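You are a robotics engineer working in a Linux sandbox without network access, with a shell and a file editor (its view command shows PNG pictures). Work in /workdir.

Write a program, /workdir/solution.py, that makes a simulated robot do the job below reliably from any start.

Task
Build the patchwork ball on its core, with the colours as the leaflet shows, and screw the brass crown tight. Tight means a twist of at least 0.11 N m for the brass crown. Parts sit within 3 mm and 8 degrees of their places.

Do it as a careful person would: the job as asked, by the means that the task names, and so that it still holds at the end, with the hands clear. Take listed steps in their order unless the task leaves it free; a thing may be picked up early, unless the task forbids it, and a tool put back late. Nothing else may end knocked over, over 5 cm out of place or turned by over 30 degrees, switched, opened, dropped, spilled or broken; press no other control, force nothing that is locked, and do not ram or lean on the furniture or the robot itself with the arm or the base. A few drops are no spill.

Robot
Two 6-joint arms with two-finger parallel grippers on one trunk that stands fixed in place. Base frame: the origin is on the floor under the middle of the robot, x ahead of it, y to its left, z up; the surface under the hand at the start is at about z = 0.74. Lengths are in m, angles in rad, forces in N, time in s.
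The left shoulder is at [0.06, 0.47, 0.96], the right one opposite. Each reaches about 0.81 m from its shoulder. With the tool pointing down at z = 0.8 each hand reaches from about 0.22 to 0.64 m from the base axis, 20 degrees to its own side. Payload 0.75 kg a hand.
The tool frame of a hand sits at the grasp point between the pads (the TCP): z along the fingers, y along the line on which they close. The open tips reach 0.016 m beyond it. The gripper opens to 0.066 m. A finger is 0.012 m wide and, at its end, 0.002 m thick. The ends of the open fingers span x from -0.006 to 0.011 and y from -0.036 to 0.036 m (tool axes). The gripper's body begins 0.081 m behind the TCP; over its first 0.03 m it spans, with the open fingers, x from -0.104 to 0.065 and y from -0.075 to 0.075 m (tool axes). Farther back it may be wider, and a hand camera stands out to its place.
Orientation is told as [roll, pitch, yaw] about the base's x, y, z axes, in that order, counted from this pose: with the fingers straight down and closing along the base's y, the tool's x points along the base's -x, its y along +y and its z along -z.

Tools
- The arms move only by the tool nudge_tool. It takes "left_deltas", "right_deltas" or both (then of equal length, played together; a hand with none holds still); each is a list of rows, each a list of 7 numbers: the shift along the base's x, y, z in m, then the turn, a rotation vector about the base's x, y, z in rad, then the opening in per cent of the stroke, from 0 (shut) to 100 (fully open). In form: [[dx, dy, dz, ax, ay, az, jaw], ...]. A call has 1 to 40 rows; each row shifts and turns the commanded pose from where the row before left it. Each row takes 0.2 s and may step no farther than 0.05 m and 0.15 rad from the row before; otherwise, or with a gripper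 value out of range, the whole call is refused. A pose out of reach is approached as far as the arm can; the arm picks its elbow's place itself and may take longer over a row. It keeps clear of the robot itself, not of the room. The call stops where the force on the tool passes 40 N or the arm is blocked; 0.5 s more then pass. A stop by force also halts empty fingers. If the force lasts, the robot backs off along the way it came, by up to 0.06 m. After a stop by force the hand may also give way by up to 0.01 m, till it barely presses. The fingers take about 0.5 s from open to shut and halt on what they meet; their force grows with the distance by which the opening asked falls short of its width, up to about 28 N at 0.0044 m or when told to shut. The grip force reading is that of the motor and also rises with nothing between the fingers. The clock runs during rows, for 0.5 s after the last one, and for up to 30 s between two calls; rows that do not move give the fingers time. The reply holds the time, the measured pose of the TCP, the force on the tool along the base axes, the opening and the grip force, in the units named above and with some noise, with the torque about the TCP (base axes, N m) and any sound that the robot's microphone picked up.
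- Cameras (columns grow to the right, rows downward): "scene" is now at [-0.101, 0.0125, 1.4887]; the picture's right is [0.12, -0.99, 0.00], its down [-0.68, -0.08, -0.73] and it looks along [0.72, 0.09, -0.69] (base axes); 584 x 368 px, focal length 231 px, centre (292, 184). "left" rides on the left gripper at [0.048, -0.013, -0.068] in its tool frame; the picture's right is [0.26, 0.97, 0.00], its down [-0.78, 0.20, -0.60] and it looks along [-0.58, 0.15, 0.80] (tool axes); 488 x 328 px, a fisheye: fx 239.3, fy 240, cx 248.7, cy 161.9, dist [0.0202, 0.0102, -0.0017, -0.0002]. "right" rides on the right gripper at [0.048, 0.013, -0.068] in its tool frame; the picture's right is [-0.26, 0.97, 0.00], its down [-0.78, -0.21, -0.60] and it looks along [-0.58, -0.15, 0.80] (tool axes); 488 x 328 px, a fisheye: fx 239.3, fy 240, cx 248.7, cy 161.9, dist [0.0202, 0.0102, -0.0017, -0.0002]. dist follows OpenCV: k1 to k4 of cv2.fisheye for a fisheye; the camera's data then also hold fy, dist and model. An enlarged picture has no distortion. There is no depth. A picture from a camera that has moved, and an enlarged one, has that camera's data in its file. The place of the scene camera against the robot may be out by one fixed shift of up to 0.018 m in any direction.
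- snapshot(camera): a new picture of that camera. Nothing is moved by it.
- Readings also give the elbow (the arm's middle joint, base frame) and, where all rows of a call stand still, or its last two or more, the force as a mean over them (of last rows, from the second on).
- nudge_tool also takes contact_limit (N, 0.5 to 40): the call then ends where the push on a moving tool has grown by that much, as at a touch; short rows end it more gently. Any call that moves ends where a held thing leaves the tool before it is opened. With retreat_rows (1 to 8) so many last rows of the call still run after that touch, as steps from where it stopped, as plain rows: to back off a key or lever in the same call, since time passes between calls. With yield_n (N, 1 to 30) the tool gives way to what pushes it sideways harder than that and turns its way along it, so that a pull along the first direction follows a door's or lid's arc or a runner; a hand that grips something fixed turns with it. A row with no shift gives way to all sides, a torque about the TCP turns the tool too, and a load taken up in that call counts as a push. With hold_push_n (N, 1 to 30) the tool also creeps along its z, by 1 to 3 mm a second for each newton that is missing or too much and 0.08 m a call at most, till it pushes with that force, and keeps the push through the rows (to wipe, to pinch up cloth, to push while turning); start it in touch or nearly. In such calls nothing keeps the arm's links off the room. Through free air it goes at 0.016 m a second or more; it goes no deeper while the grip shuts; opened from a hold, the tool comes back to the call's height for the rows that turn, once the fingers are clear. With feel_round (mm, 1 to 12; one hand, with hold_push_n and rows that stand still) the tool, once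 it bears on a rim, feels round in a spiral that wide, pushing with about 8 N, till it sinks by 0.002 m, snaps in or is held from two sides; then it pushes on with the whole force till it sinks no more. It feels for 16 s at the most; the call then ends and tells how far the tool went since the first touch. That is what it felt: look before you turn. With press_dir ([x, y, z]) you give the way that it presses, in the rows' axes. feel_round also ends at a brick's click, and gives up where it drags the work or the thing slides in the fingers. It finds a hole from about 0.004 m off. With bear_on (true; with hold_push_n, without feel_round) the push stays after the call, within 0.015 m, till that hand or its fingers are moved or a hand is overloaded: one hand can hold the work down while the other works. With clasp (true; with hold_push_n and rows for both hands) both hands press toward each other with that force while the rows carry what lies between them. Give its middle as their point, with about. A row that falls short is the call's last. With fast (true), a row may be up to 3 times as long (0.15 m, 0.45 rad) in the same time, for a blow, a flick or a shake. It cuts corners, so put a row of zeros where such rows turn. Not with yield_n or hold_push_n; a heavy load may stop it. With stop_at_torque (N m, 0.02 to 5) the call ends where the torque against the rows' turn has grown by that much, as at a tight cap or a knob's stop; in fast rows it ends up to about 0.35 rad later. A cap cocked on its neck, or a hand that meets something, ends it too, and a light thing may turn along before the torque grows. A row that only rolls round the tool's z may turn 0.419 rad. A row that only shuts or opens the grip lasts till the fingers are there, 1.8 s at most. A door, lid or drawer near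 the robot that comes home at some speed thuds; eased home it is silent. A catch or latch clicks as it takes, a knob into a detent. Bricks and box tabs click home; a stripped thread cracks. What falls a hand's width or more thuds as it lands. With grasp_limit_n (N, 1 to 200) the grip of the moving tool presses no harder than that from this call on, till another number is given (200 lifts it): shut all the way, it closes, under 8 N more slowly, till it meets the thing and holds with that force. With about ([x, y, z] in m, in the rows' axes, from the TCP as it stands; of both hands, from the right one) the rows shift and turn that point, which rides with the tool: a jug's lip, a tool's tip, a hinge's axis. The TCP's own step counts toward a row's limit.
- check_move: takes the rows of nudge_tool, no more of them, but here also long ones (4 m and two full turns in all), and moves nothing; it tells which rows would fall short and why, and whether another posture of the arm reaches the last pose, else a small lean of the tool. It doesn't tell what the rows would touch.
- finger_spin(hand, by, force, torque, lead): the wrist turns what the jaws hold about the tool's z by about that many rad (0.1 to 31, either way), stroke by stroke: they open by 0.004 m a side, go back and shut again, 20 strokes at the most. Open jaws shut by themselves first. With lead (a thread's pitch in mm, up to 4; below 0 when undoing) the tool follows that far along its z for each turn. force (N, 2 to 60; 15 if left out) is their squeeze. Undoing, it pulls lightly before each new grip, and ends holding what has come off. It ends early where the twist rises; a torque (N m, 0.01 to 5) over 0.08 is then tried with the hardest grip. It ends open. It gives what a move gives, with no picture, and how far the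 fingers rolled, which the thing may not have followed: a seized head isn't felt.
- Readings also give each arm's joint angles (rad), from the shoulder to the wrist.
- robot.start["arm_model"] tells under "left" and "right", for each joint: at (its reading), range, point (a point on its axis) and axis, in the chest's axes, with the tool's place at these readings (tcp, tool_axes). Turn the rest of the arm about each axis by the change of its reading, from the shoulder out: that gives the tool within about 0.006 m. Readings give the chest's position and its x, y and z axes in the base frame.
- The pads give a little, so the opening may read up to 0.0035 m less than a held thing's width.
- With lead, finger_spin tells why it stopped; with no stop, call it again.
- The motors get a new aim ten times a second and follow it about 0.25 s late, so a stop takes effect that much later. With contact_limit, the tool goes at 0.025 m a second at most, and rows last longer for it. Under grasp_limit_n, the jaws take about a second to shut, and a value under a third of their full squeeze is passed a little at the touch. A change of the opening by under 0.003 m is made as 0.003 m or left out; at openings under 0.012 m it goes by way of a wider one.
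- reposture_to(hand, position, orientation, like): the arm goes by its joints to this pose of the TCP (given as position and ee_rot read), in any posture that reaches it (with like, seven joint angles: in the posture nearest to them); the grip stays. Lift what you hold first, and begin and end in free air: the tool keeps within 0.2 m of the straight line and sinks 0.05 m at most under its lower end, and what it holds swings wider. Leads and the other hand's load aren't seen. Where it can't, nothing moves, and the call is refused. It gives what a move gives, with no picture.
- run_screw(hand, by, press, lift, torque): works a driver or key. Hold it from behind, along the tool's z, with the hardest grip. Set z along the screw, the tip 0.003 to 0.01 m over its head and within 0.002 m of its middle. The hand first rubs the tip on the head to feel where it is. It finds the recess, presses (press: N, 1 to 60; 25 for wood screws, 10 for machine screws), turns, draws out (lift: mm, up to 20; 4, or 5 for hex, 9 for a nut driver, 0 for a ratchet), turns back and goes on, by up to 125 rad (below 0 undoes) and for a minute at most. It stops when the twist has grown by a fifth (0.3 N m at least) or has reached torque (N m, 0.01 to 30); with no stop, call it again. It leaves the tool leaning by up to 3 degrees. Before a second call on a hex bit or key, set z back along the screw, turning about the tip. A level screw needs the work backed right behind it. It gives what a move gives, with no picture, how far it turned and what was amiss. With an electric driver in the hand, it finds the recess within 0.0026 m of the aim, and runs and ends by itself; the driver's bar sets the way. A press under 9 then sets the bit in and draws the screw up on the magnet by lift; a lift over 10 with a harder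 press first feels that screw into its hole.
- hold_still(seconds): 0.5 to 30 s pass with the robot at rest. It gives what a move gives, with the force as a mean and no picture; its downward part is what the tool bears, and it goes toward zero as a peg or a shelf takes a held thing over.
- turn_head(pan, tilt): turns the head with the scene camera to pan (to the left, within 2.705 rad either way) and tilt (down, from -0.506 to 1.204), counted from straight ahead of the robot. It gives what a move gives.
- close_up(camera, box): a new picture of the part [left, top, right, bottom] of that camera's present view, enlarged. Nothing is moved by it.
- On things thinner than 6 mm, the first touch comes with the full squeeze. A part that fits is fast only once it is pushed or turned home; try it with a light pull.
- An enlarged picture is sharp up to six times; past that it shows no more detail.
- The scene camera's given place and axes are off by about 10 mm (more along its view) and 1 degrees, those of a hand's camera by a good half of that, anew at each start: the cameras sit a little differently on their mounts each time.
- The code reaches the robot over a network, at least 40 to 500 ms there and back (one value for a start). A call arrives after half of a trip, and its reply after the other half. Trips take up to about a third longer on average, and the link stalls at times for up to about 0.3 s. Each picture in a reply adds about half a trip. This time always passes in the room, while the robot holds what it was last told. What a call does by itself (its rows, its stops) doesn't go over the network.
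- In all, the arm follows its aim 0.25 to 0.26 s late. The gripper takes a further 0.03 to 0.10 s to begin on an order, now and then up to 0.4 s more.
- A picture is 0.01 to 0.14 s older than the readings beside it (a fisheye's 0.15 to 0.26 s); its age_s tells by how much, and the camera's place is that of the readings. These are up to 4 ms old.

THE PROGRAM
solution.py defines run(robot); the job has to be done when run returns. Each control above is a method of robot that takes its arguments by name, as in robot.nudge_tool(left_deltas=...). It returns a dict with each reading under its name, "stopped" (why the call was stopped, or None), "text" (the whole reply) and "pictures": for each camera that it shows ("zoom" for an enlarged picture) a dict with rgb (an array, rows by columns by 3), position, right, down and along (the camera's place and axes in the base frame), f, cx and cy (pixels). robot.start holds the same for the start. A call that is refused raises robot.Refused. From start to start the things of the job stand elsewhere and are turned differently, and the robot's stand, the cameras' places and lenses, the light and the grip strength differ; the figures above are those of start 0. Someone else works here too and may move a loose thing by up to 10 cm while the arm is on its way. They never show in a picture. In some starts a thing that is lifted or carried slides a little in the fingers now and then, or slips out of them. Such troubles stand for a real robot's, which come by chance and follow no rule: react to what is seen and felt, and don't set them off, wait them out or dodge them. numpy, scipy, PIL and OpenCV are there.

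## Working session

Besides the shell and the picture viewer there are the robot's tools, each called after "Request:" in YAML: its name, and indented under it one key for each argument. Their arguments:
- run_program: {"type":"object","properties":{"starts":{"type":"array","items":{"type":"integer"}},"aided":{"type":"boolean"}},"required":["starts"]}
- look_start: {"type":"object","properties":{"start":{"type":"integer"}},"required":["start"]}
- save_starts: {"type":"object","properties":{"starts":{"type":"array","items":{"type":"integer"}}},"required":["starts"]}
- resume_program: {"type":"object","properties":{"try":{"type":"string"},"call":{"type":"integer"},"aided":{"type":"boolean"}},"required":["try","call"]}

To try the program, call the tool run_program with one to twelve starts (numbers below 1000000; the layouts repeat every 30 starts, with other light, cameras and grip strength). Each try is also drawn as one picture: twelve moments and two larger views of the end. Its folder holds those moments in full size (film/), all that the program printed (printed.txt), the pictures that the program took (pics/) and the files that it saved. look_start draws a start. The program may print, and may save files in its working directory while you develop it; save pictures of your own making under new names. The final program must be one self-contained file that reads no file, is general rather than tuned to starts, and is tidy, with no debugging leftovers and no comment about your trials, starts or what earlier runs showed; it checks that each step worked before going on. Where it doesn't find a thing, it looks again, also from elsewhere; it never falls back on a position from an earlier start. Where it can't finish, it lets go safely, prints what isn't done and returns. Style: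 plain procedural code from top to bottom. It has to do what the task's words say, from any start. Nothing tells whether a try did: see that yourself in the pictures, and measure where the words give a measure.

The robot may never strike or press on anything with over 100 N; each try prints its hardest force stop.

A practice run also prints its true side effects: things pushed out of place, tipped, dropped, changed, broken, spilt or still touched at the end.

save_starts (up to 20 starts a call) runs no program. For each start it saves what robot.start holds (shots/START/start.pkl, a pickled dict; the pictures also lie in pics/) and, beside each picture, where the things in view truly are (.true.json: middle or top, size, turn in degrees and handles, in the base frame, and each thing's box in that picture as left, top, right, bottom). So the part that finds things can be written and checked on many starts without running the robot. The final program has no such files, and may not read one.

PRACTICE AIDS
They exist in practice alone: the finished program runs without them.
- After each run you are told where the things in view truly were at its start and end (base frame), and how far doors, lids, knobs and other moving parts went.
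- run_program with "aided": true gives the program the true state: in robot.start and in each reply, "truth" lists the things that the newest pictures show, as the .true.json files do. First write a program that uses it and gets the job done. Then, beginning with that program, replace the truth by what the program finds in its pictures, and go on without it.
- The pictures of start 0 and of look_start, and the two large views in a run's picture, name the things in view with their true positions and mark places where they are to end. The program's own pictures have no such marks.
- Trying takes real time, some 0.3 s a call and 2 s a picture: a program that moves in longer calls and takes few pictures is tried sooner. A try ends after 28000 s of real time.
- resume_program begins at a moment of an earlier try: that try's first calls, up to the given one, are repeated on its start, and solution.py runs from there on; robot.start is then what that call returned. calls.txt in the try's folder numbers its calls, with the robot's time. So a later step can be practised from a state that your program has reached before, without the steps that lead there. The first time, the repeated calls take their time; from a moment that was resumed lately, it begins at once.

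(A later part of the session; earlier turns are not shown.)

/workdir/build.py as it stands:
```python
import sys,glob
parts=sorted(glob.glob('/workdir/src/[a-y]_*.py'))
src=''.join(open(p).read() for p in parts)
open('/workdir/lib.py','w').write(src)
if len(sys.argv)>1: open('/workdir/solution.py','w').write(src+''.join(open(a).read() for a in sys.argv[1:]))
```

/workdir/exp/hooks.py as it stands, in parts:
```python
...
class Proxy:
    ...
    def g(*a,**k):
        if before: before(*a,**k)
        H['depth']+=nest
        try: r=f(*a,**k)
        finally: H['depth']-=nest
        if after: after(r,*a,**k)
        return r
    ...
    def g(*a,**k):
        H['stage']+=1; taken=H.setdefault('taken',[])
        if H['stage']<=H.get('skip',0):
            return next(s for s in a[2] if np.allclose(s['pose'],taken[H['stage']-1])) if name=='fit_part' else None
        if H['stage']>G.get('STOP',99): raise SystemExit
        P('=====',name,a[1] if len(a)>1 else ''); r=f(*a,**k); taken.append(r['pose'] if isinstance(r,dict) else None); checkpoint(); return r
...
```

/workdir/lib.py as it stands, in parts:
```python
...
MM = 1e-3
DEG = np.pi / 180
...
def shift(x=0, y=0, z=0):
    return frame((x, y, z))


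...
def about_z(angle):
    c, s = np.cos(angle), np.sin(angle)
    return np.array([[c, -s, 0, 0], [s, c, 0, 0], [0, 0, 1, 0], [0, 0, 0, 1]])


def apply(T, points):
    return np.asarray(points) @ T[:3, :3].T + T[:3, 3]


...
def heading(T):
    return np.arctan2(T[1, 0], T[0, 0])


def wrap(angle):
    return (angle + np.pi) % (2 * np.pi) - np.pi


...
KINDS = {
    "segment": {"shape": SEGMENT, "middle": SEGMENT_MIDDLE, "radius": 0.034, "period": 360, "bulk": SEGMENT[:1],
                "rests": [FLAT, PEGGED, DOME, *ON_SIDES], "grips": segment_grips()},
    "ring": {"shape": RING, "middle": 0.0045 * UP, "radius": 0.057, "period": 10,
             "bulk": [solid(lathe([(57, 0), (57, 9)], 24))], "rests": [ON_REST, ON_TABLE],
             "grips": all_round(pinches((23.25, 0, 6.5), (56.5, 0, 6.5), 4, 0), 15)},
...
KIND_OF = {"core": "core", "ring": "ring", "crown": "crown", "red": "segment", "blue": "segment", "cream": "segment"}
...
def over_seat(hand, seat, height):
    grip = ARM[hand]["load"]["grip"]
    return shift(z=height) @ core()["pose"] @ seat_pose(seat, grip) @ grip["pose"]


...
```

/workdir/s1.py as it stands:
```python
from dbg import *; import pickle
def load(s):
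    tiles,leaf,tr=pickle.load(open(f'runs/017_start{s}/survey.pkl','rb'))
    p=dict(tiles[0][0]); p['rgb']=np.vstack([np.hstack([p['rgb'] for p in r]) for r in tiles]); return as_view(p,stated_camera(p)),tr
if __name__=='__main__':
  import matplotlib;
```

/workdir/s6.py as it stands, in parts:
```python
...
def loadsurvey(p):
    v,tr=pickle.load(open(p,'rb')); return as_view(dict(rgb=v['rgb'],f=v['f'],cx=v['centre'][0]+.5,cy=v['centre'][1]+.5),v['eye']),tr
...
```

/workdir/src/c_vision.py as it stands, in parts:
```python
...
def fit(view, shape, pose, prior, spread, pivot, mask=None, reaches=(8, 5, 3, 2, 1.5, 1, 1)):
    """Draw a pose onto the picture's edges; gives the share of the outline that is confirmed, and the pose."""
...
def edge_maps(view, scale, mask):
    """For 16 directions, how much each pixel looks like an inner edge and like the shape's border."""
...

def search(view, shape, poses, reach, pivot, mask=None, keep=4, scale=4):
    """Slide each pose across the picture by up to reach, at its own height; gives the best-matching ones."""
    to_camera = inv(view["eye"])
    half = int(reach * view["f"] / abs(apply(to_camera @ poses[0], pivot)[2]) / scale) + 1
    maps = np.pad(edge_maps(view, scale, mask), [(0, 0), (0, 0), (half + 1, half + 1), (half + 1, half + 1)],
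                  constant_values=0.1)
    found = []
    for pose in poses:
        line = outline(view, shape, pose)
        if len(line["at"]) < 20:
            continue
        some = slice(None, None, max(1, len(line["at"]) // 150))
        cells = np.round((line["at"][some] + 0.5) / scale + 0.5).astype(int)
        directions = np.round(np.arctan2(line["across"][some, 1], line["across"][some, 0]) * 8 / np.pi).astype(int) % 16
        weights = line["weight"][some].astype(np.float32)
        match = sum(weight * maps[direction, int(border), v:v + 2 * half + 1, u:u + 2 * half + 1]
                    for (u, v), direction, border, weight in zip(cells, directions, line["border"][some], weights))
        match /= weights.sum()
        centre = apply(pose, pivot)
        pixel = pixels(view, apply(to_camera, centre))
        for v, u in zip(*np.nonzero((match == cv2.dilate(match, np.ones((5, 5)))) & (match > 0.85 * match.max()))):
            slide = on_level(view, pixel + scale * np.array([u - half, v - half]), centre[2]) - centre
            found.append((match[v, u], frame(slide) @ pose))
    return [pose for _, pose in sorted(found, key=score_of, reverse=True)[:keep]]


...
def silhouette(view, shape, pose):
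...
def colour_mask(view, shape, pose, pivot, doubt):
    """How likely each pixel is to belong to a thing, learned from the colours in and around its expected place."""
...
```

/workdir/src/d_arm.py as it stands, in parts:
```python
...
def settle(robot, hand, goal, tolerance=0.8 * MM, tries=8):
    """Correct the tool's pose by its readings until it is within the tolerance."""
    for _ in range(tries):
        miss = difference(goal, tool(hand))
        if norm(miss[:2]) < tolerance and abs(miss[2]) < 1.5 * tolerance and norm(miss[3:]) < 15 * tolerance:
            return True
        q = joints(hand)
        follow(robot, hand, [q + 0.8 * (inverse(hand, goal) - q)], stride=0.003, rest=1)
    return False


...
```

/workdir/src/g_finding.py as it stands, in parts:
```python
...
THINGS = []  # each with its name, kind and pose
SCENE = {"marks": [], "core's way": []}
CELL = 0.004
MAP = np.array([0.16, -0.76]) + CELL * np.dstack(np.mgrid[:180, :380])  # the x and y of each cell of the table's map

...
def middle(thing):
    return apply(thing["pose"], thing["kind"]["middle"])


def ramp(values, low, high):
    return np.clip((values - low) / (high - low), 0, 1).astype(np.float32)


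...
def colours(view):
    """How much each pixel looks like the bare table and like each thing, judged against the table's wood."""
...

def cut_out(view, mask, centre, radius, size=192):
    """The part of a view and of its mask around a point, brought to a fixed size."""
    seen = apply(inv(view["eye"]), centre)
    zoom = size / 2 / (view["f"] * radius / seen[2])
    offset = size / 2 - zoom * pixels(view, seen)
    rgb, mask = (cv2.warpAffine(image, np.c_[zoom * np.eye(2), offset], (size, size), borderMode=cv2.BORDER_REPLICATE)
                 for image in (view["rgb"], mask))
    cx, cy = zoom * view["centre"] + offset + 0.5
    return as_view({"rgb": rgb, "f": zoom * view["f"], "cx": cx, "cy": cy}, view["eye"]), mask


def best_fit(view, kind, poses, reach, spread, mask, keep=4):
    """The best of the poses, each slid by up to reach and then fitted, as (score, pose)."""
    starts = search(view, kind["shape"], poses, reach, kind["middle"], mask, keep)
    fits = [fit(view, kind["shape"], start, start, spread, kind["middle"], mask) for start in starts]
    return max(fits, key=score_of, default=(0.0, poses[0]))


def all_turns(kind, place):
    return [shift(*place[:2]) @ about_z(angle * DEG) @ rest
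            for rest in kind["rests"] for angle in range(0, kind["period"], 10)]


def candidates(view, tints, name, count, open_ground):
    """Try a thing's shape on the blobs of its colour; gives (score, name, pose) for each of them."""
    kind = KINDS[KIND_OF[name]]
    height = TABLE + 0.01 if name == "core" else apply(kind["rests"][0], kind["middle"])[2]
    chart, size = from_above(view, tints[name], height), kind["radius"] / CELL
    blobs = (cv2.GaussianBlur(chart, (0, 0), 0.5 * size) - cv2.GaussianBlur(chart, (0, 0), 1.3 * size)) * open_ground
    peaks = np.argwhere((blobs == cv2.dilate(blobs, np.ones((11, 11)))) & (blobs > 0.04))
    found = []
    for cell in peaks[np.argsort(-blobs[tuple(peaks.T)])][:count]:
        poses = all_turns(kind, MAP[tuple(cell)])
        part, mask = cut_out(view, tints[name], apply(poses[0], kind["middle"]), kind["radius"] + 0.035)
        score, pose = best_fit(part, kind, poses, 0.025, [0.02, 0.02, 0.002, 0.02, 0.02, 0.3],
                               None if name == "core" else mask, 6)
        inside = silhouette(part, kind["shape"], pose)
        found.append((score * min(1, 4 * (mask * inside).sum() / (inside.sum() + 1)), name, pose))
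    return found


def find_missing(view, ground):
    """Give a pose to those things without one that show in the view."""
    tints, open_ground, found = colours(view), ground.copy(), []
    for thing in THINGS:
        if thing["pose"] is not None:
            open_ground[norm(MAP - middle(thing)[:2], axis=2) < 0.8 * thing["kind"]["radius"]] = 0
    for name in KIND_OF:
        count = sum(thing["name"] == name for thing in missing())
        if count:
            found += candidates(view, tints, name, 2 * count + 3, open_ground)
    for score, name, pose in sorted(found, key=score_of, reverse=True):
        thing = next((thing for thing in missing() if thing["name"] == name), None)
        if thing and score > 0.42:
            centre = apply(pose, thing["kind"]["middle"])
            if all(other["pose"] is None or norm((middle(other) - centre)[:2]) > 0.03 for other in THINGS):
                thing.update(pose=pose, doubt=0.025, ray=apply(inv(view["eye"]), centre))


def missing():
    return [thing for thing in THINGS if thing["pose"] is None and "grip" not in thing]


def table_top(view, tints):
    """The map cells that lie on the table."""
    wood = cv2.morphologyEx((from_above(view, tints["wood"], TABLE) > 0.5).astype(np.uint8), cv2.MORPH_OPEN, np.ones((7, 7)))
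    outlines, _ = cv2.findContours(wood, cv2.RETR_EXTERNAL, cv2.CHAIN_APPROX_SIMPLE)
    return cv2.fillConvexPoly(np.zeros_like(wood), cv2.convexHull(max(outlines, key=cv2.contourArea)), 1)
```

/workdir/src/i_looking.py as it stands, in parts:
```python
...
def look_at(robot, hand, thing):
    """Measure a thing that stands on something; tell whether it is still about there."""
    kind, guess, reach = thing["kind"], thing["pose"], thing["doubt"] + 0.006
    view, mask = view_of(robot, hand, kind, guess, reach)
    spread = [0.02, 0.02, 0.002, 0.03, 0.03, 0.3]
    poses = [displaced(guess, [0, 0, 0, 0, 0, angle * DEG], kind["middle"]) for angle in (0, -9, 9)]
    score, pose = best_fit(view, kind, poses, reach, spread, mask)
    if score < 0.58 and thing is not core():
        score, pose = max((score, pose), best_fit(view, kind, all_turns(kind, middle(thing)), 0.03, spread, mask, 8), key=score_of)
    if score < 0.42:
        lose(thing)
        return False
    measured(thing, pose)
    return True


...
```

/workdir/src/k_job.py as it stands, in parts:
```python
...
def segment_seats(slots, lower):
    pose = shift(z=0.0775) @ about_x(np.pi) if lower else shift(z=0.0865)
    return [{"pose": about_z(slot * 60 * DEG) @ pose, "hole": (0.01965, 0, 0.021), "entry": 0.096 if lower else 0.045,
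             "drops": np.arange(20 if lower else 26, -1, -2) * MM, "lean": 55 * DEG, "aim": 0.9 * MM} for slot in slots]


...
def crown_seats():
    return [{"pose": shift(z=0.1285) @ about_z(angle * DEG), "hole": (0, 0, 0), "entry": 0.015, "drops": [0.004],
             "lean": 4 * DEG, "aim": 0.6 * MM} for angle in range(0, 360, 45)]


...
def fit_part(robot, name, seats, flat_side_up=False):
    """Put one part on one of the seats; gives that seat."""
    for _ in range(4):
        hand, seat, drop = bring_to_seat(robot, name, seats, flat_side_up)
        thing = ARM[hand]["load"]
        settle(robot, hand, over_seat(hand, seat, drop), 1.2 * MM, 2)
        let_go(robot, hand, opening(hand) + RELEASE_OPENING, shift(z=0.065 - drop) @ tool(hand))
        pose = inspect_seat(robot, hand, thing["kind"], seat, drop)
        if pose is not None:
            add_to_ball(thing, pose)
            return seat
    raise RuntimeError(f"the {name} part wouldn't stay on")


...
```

View /workdir/pics/a.png

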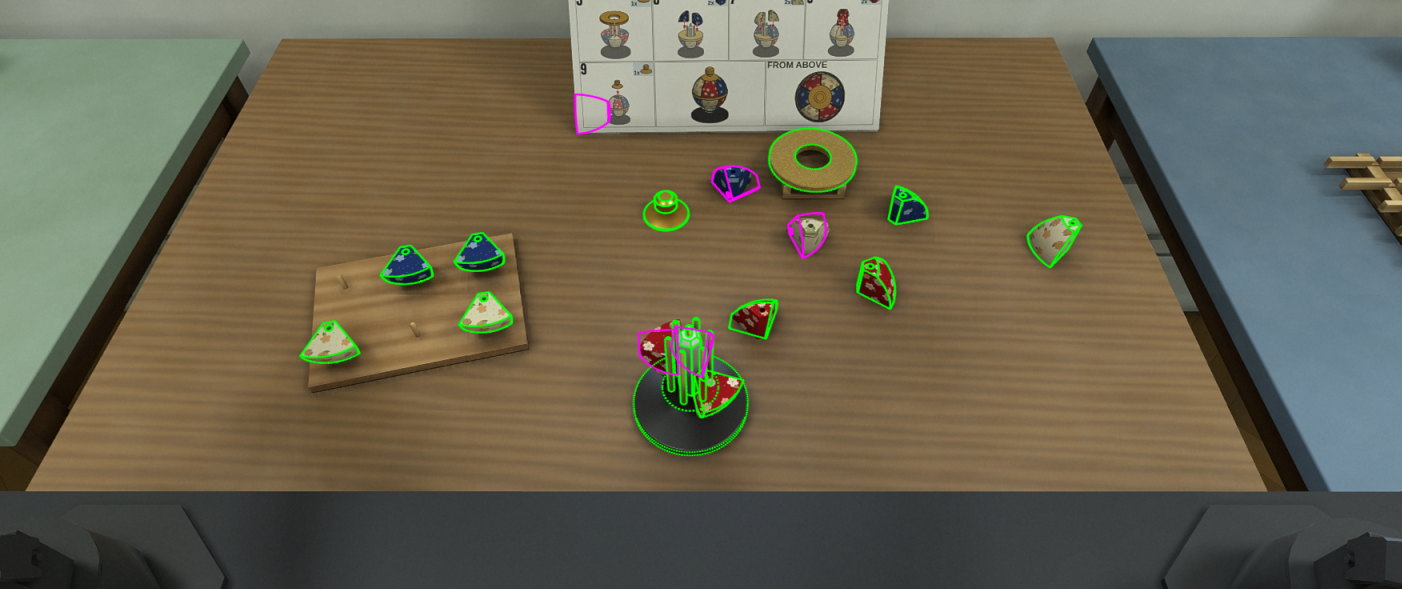

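```bash
cd /workdir; python3 - <<'E'
s=open('src/g_finding.py').read()
s=s.replace('''def all_turns(kind, place):
    return [shift(*place[:2]) @ about_z(angle * DEG) @ rest
            for rest in kind["rests"] for angle in range(0, kind["period"], 10)]''','''def any_way_up(view, kind, place, mask):
    """The best fit, as (score, pose), of a thing that lies near a place in any of its resting poses."""
    fits = []
    for rest in kind["rests"]:
        poses = [shift(*place[:2]) @ about_z(angle * DEG) @ rest for angle in range(0, kind["period"], 10)]
        fits.append(best_fit(view, kind, poses, 0.025, STANDING, mask, 5))
    return max(fits, key=score_of)''')
s=s.replace('''        poses = all_turns(kind, MAP[tuple(cell)])
        part, mask = cut_out(view, tints[name], apply(poses[0], kind["middle"]), kind["radius"] + 0.035)
        score, pose = best_fit(part, kind, poses, 0.025, [0.02, 0.02, 0.002, 0.02, 0.02, 0.3],
                               None if name == "core" else mask, 6)
''','''        part, mask = cut_out(view, tints[name], np.r_[MAP[tuple(cell)], height + 0.04 * (name == "core")], kind["radius"] + 0.035)
        score, pose = any_way_up(part, kind, MAP[tuple(cell)], None if name == "core" else filled_in(mask, 13))
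''')
s=s.replace('''def cut_out(view, mask, centre, radius, size=192):''','''def filled_in(mask, size):
    return cv2.morphologyEx(mask, cv2.MORPH_CLOSE, cv2.getStructuringElement(cv2.MORPH_ELLIPSE, (size, size)))


def cut_out(view, mask, centre, radius, size=256):''')
s=s.replace('''CELL = 0.004
''','''STANDING = [0.02, 0.02, 0.002, 0.025, 0.025, 0.3]  # how far a fit may stray for a thing that stands on something
CELL = 0.004
''')
s=s.replace('''    tints, open_ground, found = colours(view), ground.copy(), []
    for thing in THINGS:
        if thing["pose"] is not None:
            open_ground[norm(MAP - middle(thing)[:2], axis=2) < 0.8 * thing["kind"]["radius"]] = 0
''','''    unexplained, found = np.ones(view["rgb"].shape[:2], np.uint8), []
    for thing in THINGS:
        if thing["pose"] is not None and thing["name"] == "core":
            unexplained &= 1 - cv2.dilate(silhouette(view, thing["kind"]["shape"], thing["pose"]), np.ones((5, 5)))
        elif thing["pose"] is not None:
            ground = ground * (norm(MAP - middle(thing)[:2], axis=2) > 0.025)
    tints = {name: tint * unexplained for name, tint in colours(view).items()}
''').replace("2 * count + 3, open_ground)","2 * count + 3, ground)")
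open('src/g_finding.py','w').write(s)
s=open('src/i_looking.py').read()
s=s.replace('''    spread = [0.02, 0.02, 0.002, 0.03, 0.03, 0.3]
''','').replace("poses, reach, spread, mask)\n    if score < 0.58 and","poses, reach, STANDING, mask)\n    if score < 0.58 and")
s=s.replace("best_fit(view, kind, all_turns(kind, middle(thing)), 0.03, spread, mask, 8)","any_way_up(view, kind, middle(thing), mask)")
open('src/i_looking.py','w').write(s)
s=open('src/c_vision.py').read()
s=s.replace('''    maps = np.pad(edge_maps(view, scale, mask), [(0, 0), (0, 0), (half + 1, half + 1), (half + 1, half + 1)],
                  constant_values=0.1)''','''    if view.get("edge maps", (0,))[0] is not mask:
        view["edge maps"] = mask, edge_maps(view, scale, mask)
    maps = np.pad(view["edge maps"][1], [(0, 0), (0, 0), (half + 1, half + 1), (half + 1, half + 1)], constant_values=0.1)''')
open('src/c_vision.py','w').write(s)
s=open('src/d_arm.py').read()
s=s.replace("abs(miss[2]) < 1.5 * tolerance","abs(miss[2]) < 1.5 * tolerance")
open('src/d_arm.py','w').write(s)
s=open('src/k_job.py').read()
s=s.replace('''        settle(robot, hand, over_seat(hand, seat, drop), 1.2 * MM, 2)
''','').replace('"aim": 0.9 * MM','"aim": 1.2 * MM').replace('"aim": 0.6 * MM','"aim": 0.8 * MM')
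open('src/k_job.py','w').write(s)
E
python3 build.py; cat > s5.py <<'E'
from s1 import *; from s6 import loadsurvey; import time,sys,glob,lib
def check(v,tr,tag):
    THINGS[:]=[{"name": name, "kind": KINDS[KIND_OF[name]], "pose": None} for name in ["core", "ring", "crown"] + 4 * ["red", "blue", "cream"]]
    log=[]; f=lib.candidates
    def c(*a):
        r=f(*a); log.extend(r); return r
    lib.candidates=c; t0=time.time(); find_missing(v,cv2.erode(table_top(v,colours(v)),np.ones((9,9)))); lib.candidates=f
    good=[];bad=[]
    for sc,name,T in log:
        k=KINDS[KIND_OF[name]]; m=apply(T,k['middle']); t=min((t for t in tr if name in t['name'] and 'rest' not in t['name']),key=lambda t:norm(np.array(t['centre'][:2])-m[:2]))
        if norm(m[:2]-t['centre'][:2])<.05:
            ok=KIND_OF[name]!='segment' or (abs(wrap(heading(T)-t['yaw']*DEG))<.15 and abs(T[2,2]-np.cos(t['tilt']*DEG))<.1)
            good.append((round(float(sc),2),name+('' if ok else ' WRONG')))
        else: bad.append((round(float(sc),2),name))
    print(tag,'%.0fs'%(time.time()-t0),'missing',[t['name'] for t in missing()],sorted(good)[:3],[g for g in good if 'WRONG' in g[1]],'false',sorted(bad)[-2:],flush=True)
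if len(sys.argv)<2:
    for s in (9,15,25,29,7,19): check(*load(s),s)
for p in sys.argv[1:] or ['runs/018_start29/survey11.pkl']: check(*loadsurvey(p),p[5:])
E
OMP_NUM_THREADS=1 python3 s5.py
```

```text
9 15s missing [] [(0.47, 'cream'), (0.5, 'cream'), (0.54, 'cream')] [] false [(0.33, 'cream'), (0.35, 'crown')]
15 16s missing ['cream'] [(0.38, 'cream'), (0.44, 'cream'), (0.48, 'cream')] [] false [(0.28, 'red'), (0.38, 'core')]
25 16s missing [] [(0.58, 'crown'), (0.6, 'blue'), (0.6, 'red')] [] false [(0.37, 'cream'), (0.41, 'cream')]
29 12s missing [] [(0.51, 'cream'), (0.51, 'cream'), (0.55, 'cream')] [] false [(0.3, 'cream'), (0.37, 'cream')]
7 15s missing [] [(0.53, 'blue'), (0.53, 'cream'), (0.53, 'cream')] [] false [(0.33, 'cream'), (0.34, 'cream')]
19 15s missing [] [(0.55, 'blue'), (0.57, 'cream'), (0.57, 'cream')] [] false [(0.3, 'crown'), (0.31, 'red')]
018_start29/survey11.pkl 18s missing [] [(0.45, 'cream'), (0.48, 'cream'), (0.52, 'cream')] [] false [(0.28, 'cream'), (0.31, 'cream')]
```

```bash
cd /workdir; python3 - <<'E'
s=open('src/g_finding.py').read()
s=s.replace("radius, size=256)","radius, size=192)").replace("filled_in(mask, 13)","filled_in(mask, 9)")
s=s.replace('''    starts = search(view, kind["shape"], poses, reach, kind["middle"], mask, keep)''','''    starts = search(view, kind["shape"], poses, reach, kind["middle"], mask, keep, min(4, len(view["rgb"]) // 64))''')
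s=s.replace('''        inside = silhouette(part, kind["shape"], pose)
        found.append((score * min(1, 4 * (mask * inside).sum() / (inside.sum() + 1)), name, pose))
''','''        if name != "core" and score > 0.25:
            score, pose = fit(part, kind["shape"], pose, pose, STANDING, kind["middle"],
                              colour_mask(part, kind["shape"], pose, kind["middle"], 0.003), (3, 2, 1, 1))
        inside = silhouette(part, kind["shape"], pose)
        around = cv2.dilate(inside, np.ones((31, 31))) - inside
        contrast = (mask * inside).sum() / (inside.sum() + 1) - (mask * around).sum() / (around.sum() + 1)
        found.append((score * (0.6 + 0.4 * ramp(contrast, 0.1, 0.35)) * (contrast > 0.05), name, pose))
''')
open('src/g_finding.py','w').write(s)
s=open('src/c_vision.py').read()
s=s.replace("mask=None, keep=4, scale=4)","mask=None, keep=4, scale=4)")
open('src/c_vision.py','w').write(s)
E
python3 build.py; OMP_NUM_THREADS=1 python3 s5.py
```

```text
Traceback (most recent call last):
  File "/workdir/s5.py", line 17, in <module>
    for s in (9,15,25,29,7,19): check(*load(s),s)
                                ~~~~~^^^^^^^^^^^^
  File "/workdir/s5.py", line 7, in check
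    lib.candidates=c; t0=time.time(); find_missing(v,cv2.erode(table_top(v,colours(v)),np.ones((9,9)))); lib.candidates=f
                                      ~~~~~~~~~~~~^^^^^^^^^^^^^^^^^^^^^^^^^^^^^^^^^^^^^^^^^^^^^^^^^^^^^
  File "/workdir/lib.py", line 727, in find_missing
    found += candidates(view, tints, name, 2 * count + 3, ground)
             ~~~~~~~~~~^^^^^^^^^^^^^^^^^^^^^^^^^^^^^^^^^^^^^^^^^^
  File "/workdir/s5.py", line 6, in c
    r=f(*a); log.extend(r); return r
  File "/workdir/lib.py", line 707, in candidates
    colour_mask(part, kind["shape"], pose, kind["middle"], 0.003), (3, 2, 1, 1))
    ~~~~~~~~~~~^^^^^^^^^^^^^^^^^^^^^^^^^^^^^^^^^^^^^^^^^^^^^^^^^^
  File "/workdir/lib.py", line 362, in colour_mask
    free = silhouette(view, *view["screens"][0]) == 0
                             ~~~~~~~~~~~~~~~^^^
IndexError: list index out of range
```

```bash
cd /workdir; ls; wc -l src/*; cat src/a_geometry.py src/b_models.py
```

```text
__pycache__
build.py
c1.py
c29.txt
cal10.pkl
cal29.pkl
coreviews.pkl
coreviews2.pkl
dbg.py
exp
g1.py
g2.py
g3.py
g4.py
g5.py
g6.py
g7.py
g8.py
geo_opt.py
geo_seg.py
k1.py
k2.py
lay.py
lib.py
m0.txt
m1.txt
mock.py
mont.py
pics
runs
s1.py
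s2.py
s3.py
s4.py
s5.py
s6.py
segviews.pkl
shots
show.py
solution.py
src
st10.pkl
start0
truth.py
vis.py
xlib.py
   73 src/a_geometry.py
   92 src/b_models.py
  209 src/c_vision.py
  113 src/d_arm.py
   65 src/e_eyes.py
   62 src/f_kinds.py
  130 src/g_finding.py
  256 src/h_planning.py
  155 src/i_looking.py
  205 src/j_handling.py
  140 src/k_job.py
 1500 total
import cv2
import numpy as np
from numpy.linalg import inv, norm
from scipy.ndimage import gaussian_filter
from scipy.optimize import least_squares
from scipy.sparse import csr_matrix
from scipy.sparse.csgraph import dijkstra
from scipy.spatial import ConvexHull
from scipy.spatial.transform import Rotation

MM = 1e-3
DEG = np.pi / 180
TABLE = 0.74
UP = np.array([0.0, 0.0, 1.0])


# ---------------------------------------------------------------- frames

def turn(vector):
    return cv2.Rodrigues(np.array(vector, float))[0]


def rotvec(R):
    return Rotation.from_matrix(R).as_rotvec()


def frame(place=(0, 0, 0), R=None):
    T = np.eye(4)
    T[:3, 3] = place
    if R is not None:
        T[:3, :3] = R
    return T


def shift(x=0, y=0, z=0):
    return frame((x, y, z))


def about_x(angle):
    c, s = np.cos(angle), np.sin(angle)
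    return np.array([[1, 0, 0, 0], [0, c, -s, 0], [0, s, c, 0], [0, 0, 0, 1]])


def about_y(angle):
    c, s = np.cos(angle), np.sin(angle)
    return np.array([[c, 0, s, 0], [0, 1, 0, 0], [-s, 0, c, 0], [0, 0, 0, 1]])


def about_z(angle):
    c, s = np.cos(angle), np.sin(angle)
    return np.array([[c, -s, 0, 0], [s, c, 0, 0], [0, 0, 1, 0], [0, 0, 0, 1]])


def apply(T, points):
    return np.asarray(points) @ T[:3, :3].T + T[:3, 3]


def difference(A, B, pivot=(0, 0, 0)):
    """The shift of the pivot and the turn that lead from pose B to pose A."""
    return np.r_[apply(A, pivot) - apply(B, pivot), rotvec(A[:3, :3] @ B[:3, :3].T)]


def displaced(T, step, pivot=(0, 0, 0)):
    centre, R = apply(T, pivot), turn(step[3:])
    return frame(centre + step[:3] - R @ centre, R) @ T


def heading(T):
    return np.arctan2(T[1, 0], T[0, 0])


def wrap(angle):
    return (angle + np.pi) % (2 * np.pi) - np.pi


# ---------------------------------------------------------------- shapes (sizes in mm, as convex solids)

def circle(radius, z, count, at=(0, 0), phase=0):
    angles = phase + np.arange(count) * 2 * np.pi / count
    return np.c_[at[0] + radius * np.cos(angles), at[1] + radius * np.sin(angles), np.full(count, z)]


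def lathe(profile, count, at=(0, 0), phase=0):
    return np.vstack([circle(radius, z, count, at, phase) for radius, z in profile])


def solid(corners, spacing=1.5, crease=20):
    """A convex solid with its edges sampled as rows of place, direction, two face normals and sharpness."""
    corners = np.array(corners) * MM
    hull = ConvexHull(corners)
    edges = []
    for i, (triangle, neighbours) in enumerate(zip(hull.simplices, hull.neighbors)):
        for k, j in enumerate(neighbours):
            first, second = hull.equations[i, :3], hull.equations[j, :3]
            if j < i or first @ second > 0.99999:
                continue
            a, b = corners[np.delete(triangle, k)]
            count = max(1, round(norm(b - a) / spacing / MM))
            edges += [np.r_[a + t * (b - a), (b - a) / norm(b - a), first, second, first @ second < np.cos(crease * DEG)]
                      for t in (np.arange(count) + 0.5) / count]
    middle = corners.mean(0)
    return {"edges": np.array(edges), "planes": np.unique(hull.equations.round(6), axis=0), "corners": corners,
            "middle": middle, "radius": norm(corners - middle, axis=1).max()}


def hole_rim(radius, z, facing, at=(0, 0), count=24):
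    normals = np.tile([0, 0, facing], (count, 1))
    along = circle(1, 0, count, phase=np.pi / 2)
    return {"edges": np.c_[circle(radius, z, count, at) * MM, along, normals, normals, np.ones(count)], "planes": None}


def block(x, y, z):
    return solid([(a, b, c) for a in x for b in y for c in z], 1000)


def moved(shape, T):
    """The same shape, told in another frame."""
    parts = []
    for part in shape:
        edges = part["edges"].copy()
        edges[:, :3] = apply(T, edges[:, :3])
        edges[:, 3:12] = (edges[:, 3:12].reshape(-1, 3) @ T[:3, :3].T).reshape(-1, 9)
        parts.append(dict(part, edges=edges))
        if part["planes"] is not None:
            parts[-1].update(planes=part["planes"] @ inv(T), corners=apply(T, part["corners"]), middle=apply(T, part["middle"]))
    return parts


def segment_shape():
    """x points outward from the core's axis, z from the flat face to the pole."""
    corners = [[11.45, side * 5.85, z] for side in (-1, 1) for z in (0, 42)]
    for z in np.linspace(0, 42, 11):
        radius = np.sqrt(56.73 ** 2 - (z + 6.1) ** 2)
        half = 30 * DEG - np.arcsin(1.3 / radius)
        corners += [[radius * np.cos(a) - 1.25, radius * np.sin(a), z] for a in np.linspace(-half, half, 11)]
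    return [solid(corners), hole_rim(3.6, 42, 1, (19.65, 0)), hole_rim(3.6, 0, -1, (19.65, 0))]


def core_shape():
    """Foot, seat, hexagonal post, screw and six dowels, the first of them along x."""
    corner = 1 / np.cos(30 * DEG)
    post = [(10.55 * corner, 35.5), (10.55 * corner, 122.1), (7.05 * corner, 128.1)]
    return [solid(lathe([(60, 0), (60, 6.7)], 72), 3),
            solid(lathe([(28.75, 35), (28.75, 35.5)], 48), 3),
            solid(lathe(post, 6, phase=30 * DEG)),
            solid(lathe([(2.9, 128.1), (2.9, 138.9), (2.3, 139.5)], 16), crease=30),
            *[solid(lathe([(3.1, 35.5), (3.1, 124), (1.05, 127.15)], 12, at), 2.5, 50) for at in circle(19.65, 0, 6)]]


def finger_shapes(width):
    """Both fingers in the tool frame; only the edges near the tips are kept."""
    fingers = []
    for side in (-1, 1):
        tip = [[x, side * (width / MM / 2 + y), 16] for x in (-2.4, 7.4) for y in (0, 2.05)]
        root = [[x, side * (width / MM / 2 + y), -45] for x in (-25, 19.5) for y in (6.5, 30.1)]
        finger = solid(tip + root, crease=120)
        finger["edges"] = finger["edges"][finger["edges"][:, 2] > -0.022]
        fingers.append(finger)
    return fingers


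SEGMENT = segment_shape()
CORE = core_shape()
RING = [solid(lathe([(55.2, 0), (56.5, 1), (56.5, 8), (55.2, 9)], 72), 3, 60), hole_rim(23.25, 9, 1, count=48)]
CROWN = [solid(lathe([(28.5, 0), (28.5, 2), (7.3, 7)], 48), 2, 45), solid(lathe([(14, 16), (14, 28), (9, 32)], 12), crease=35)]
```

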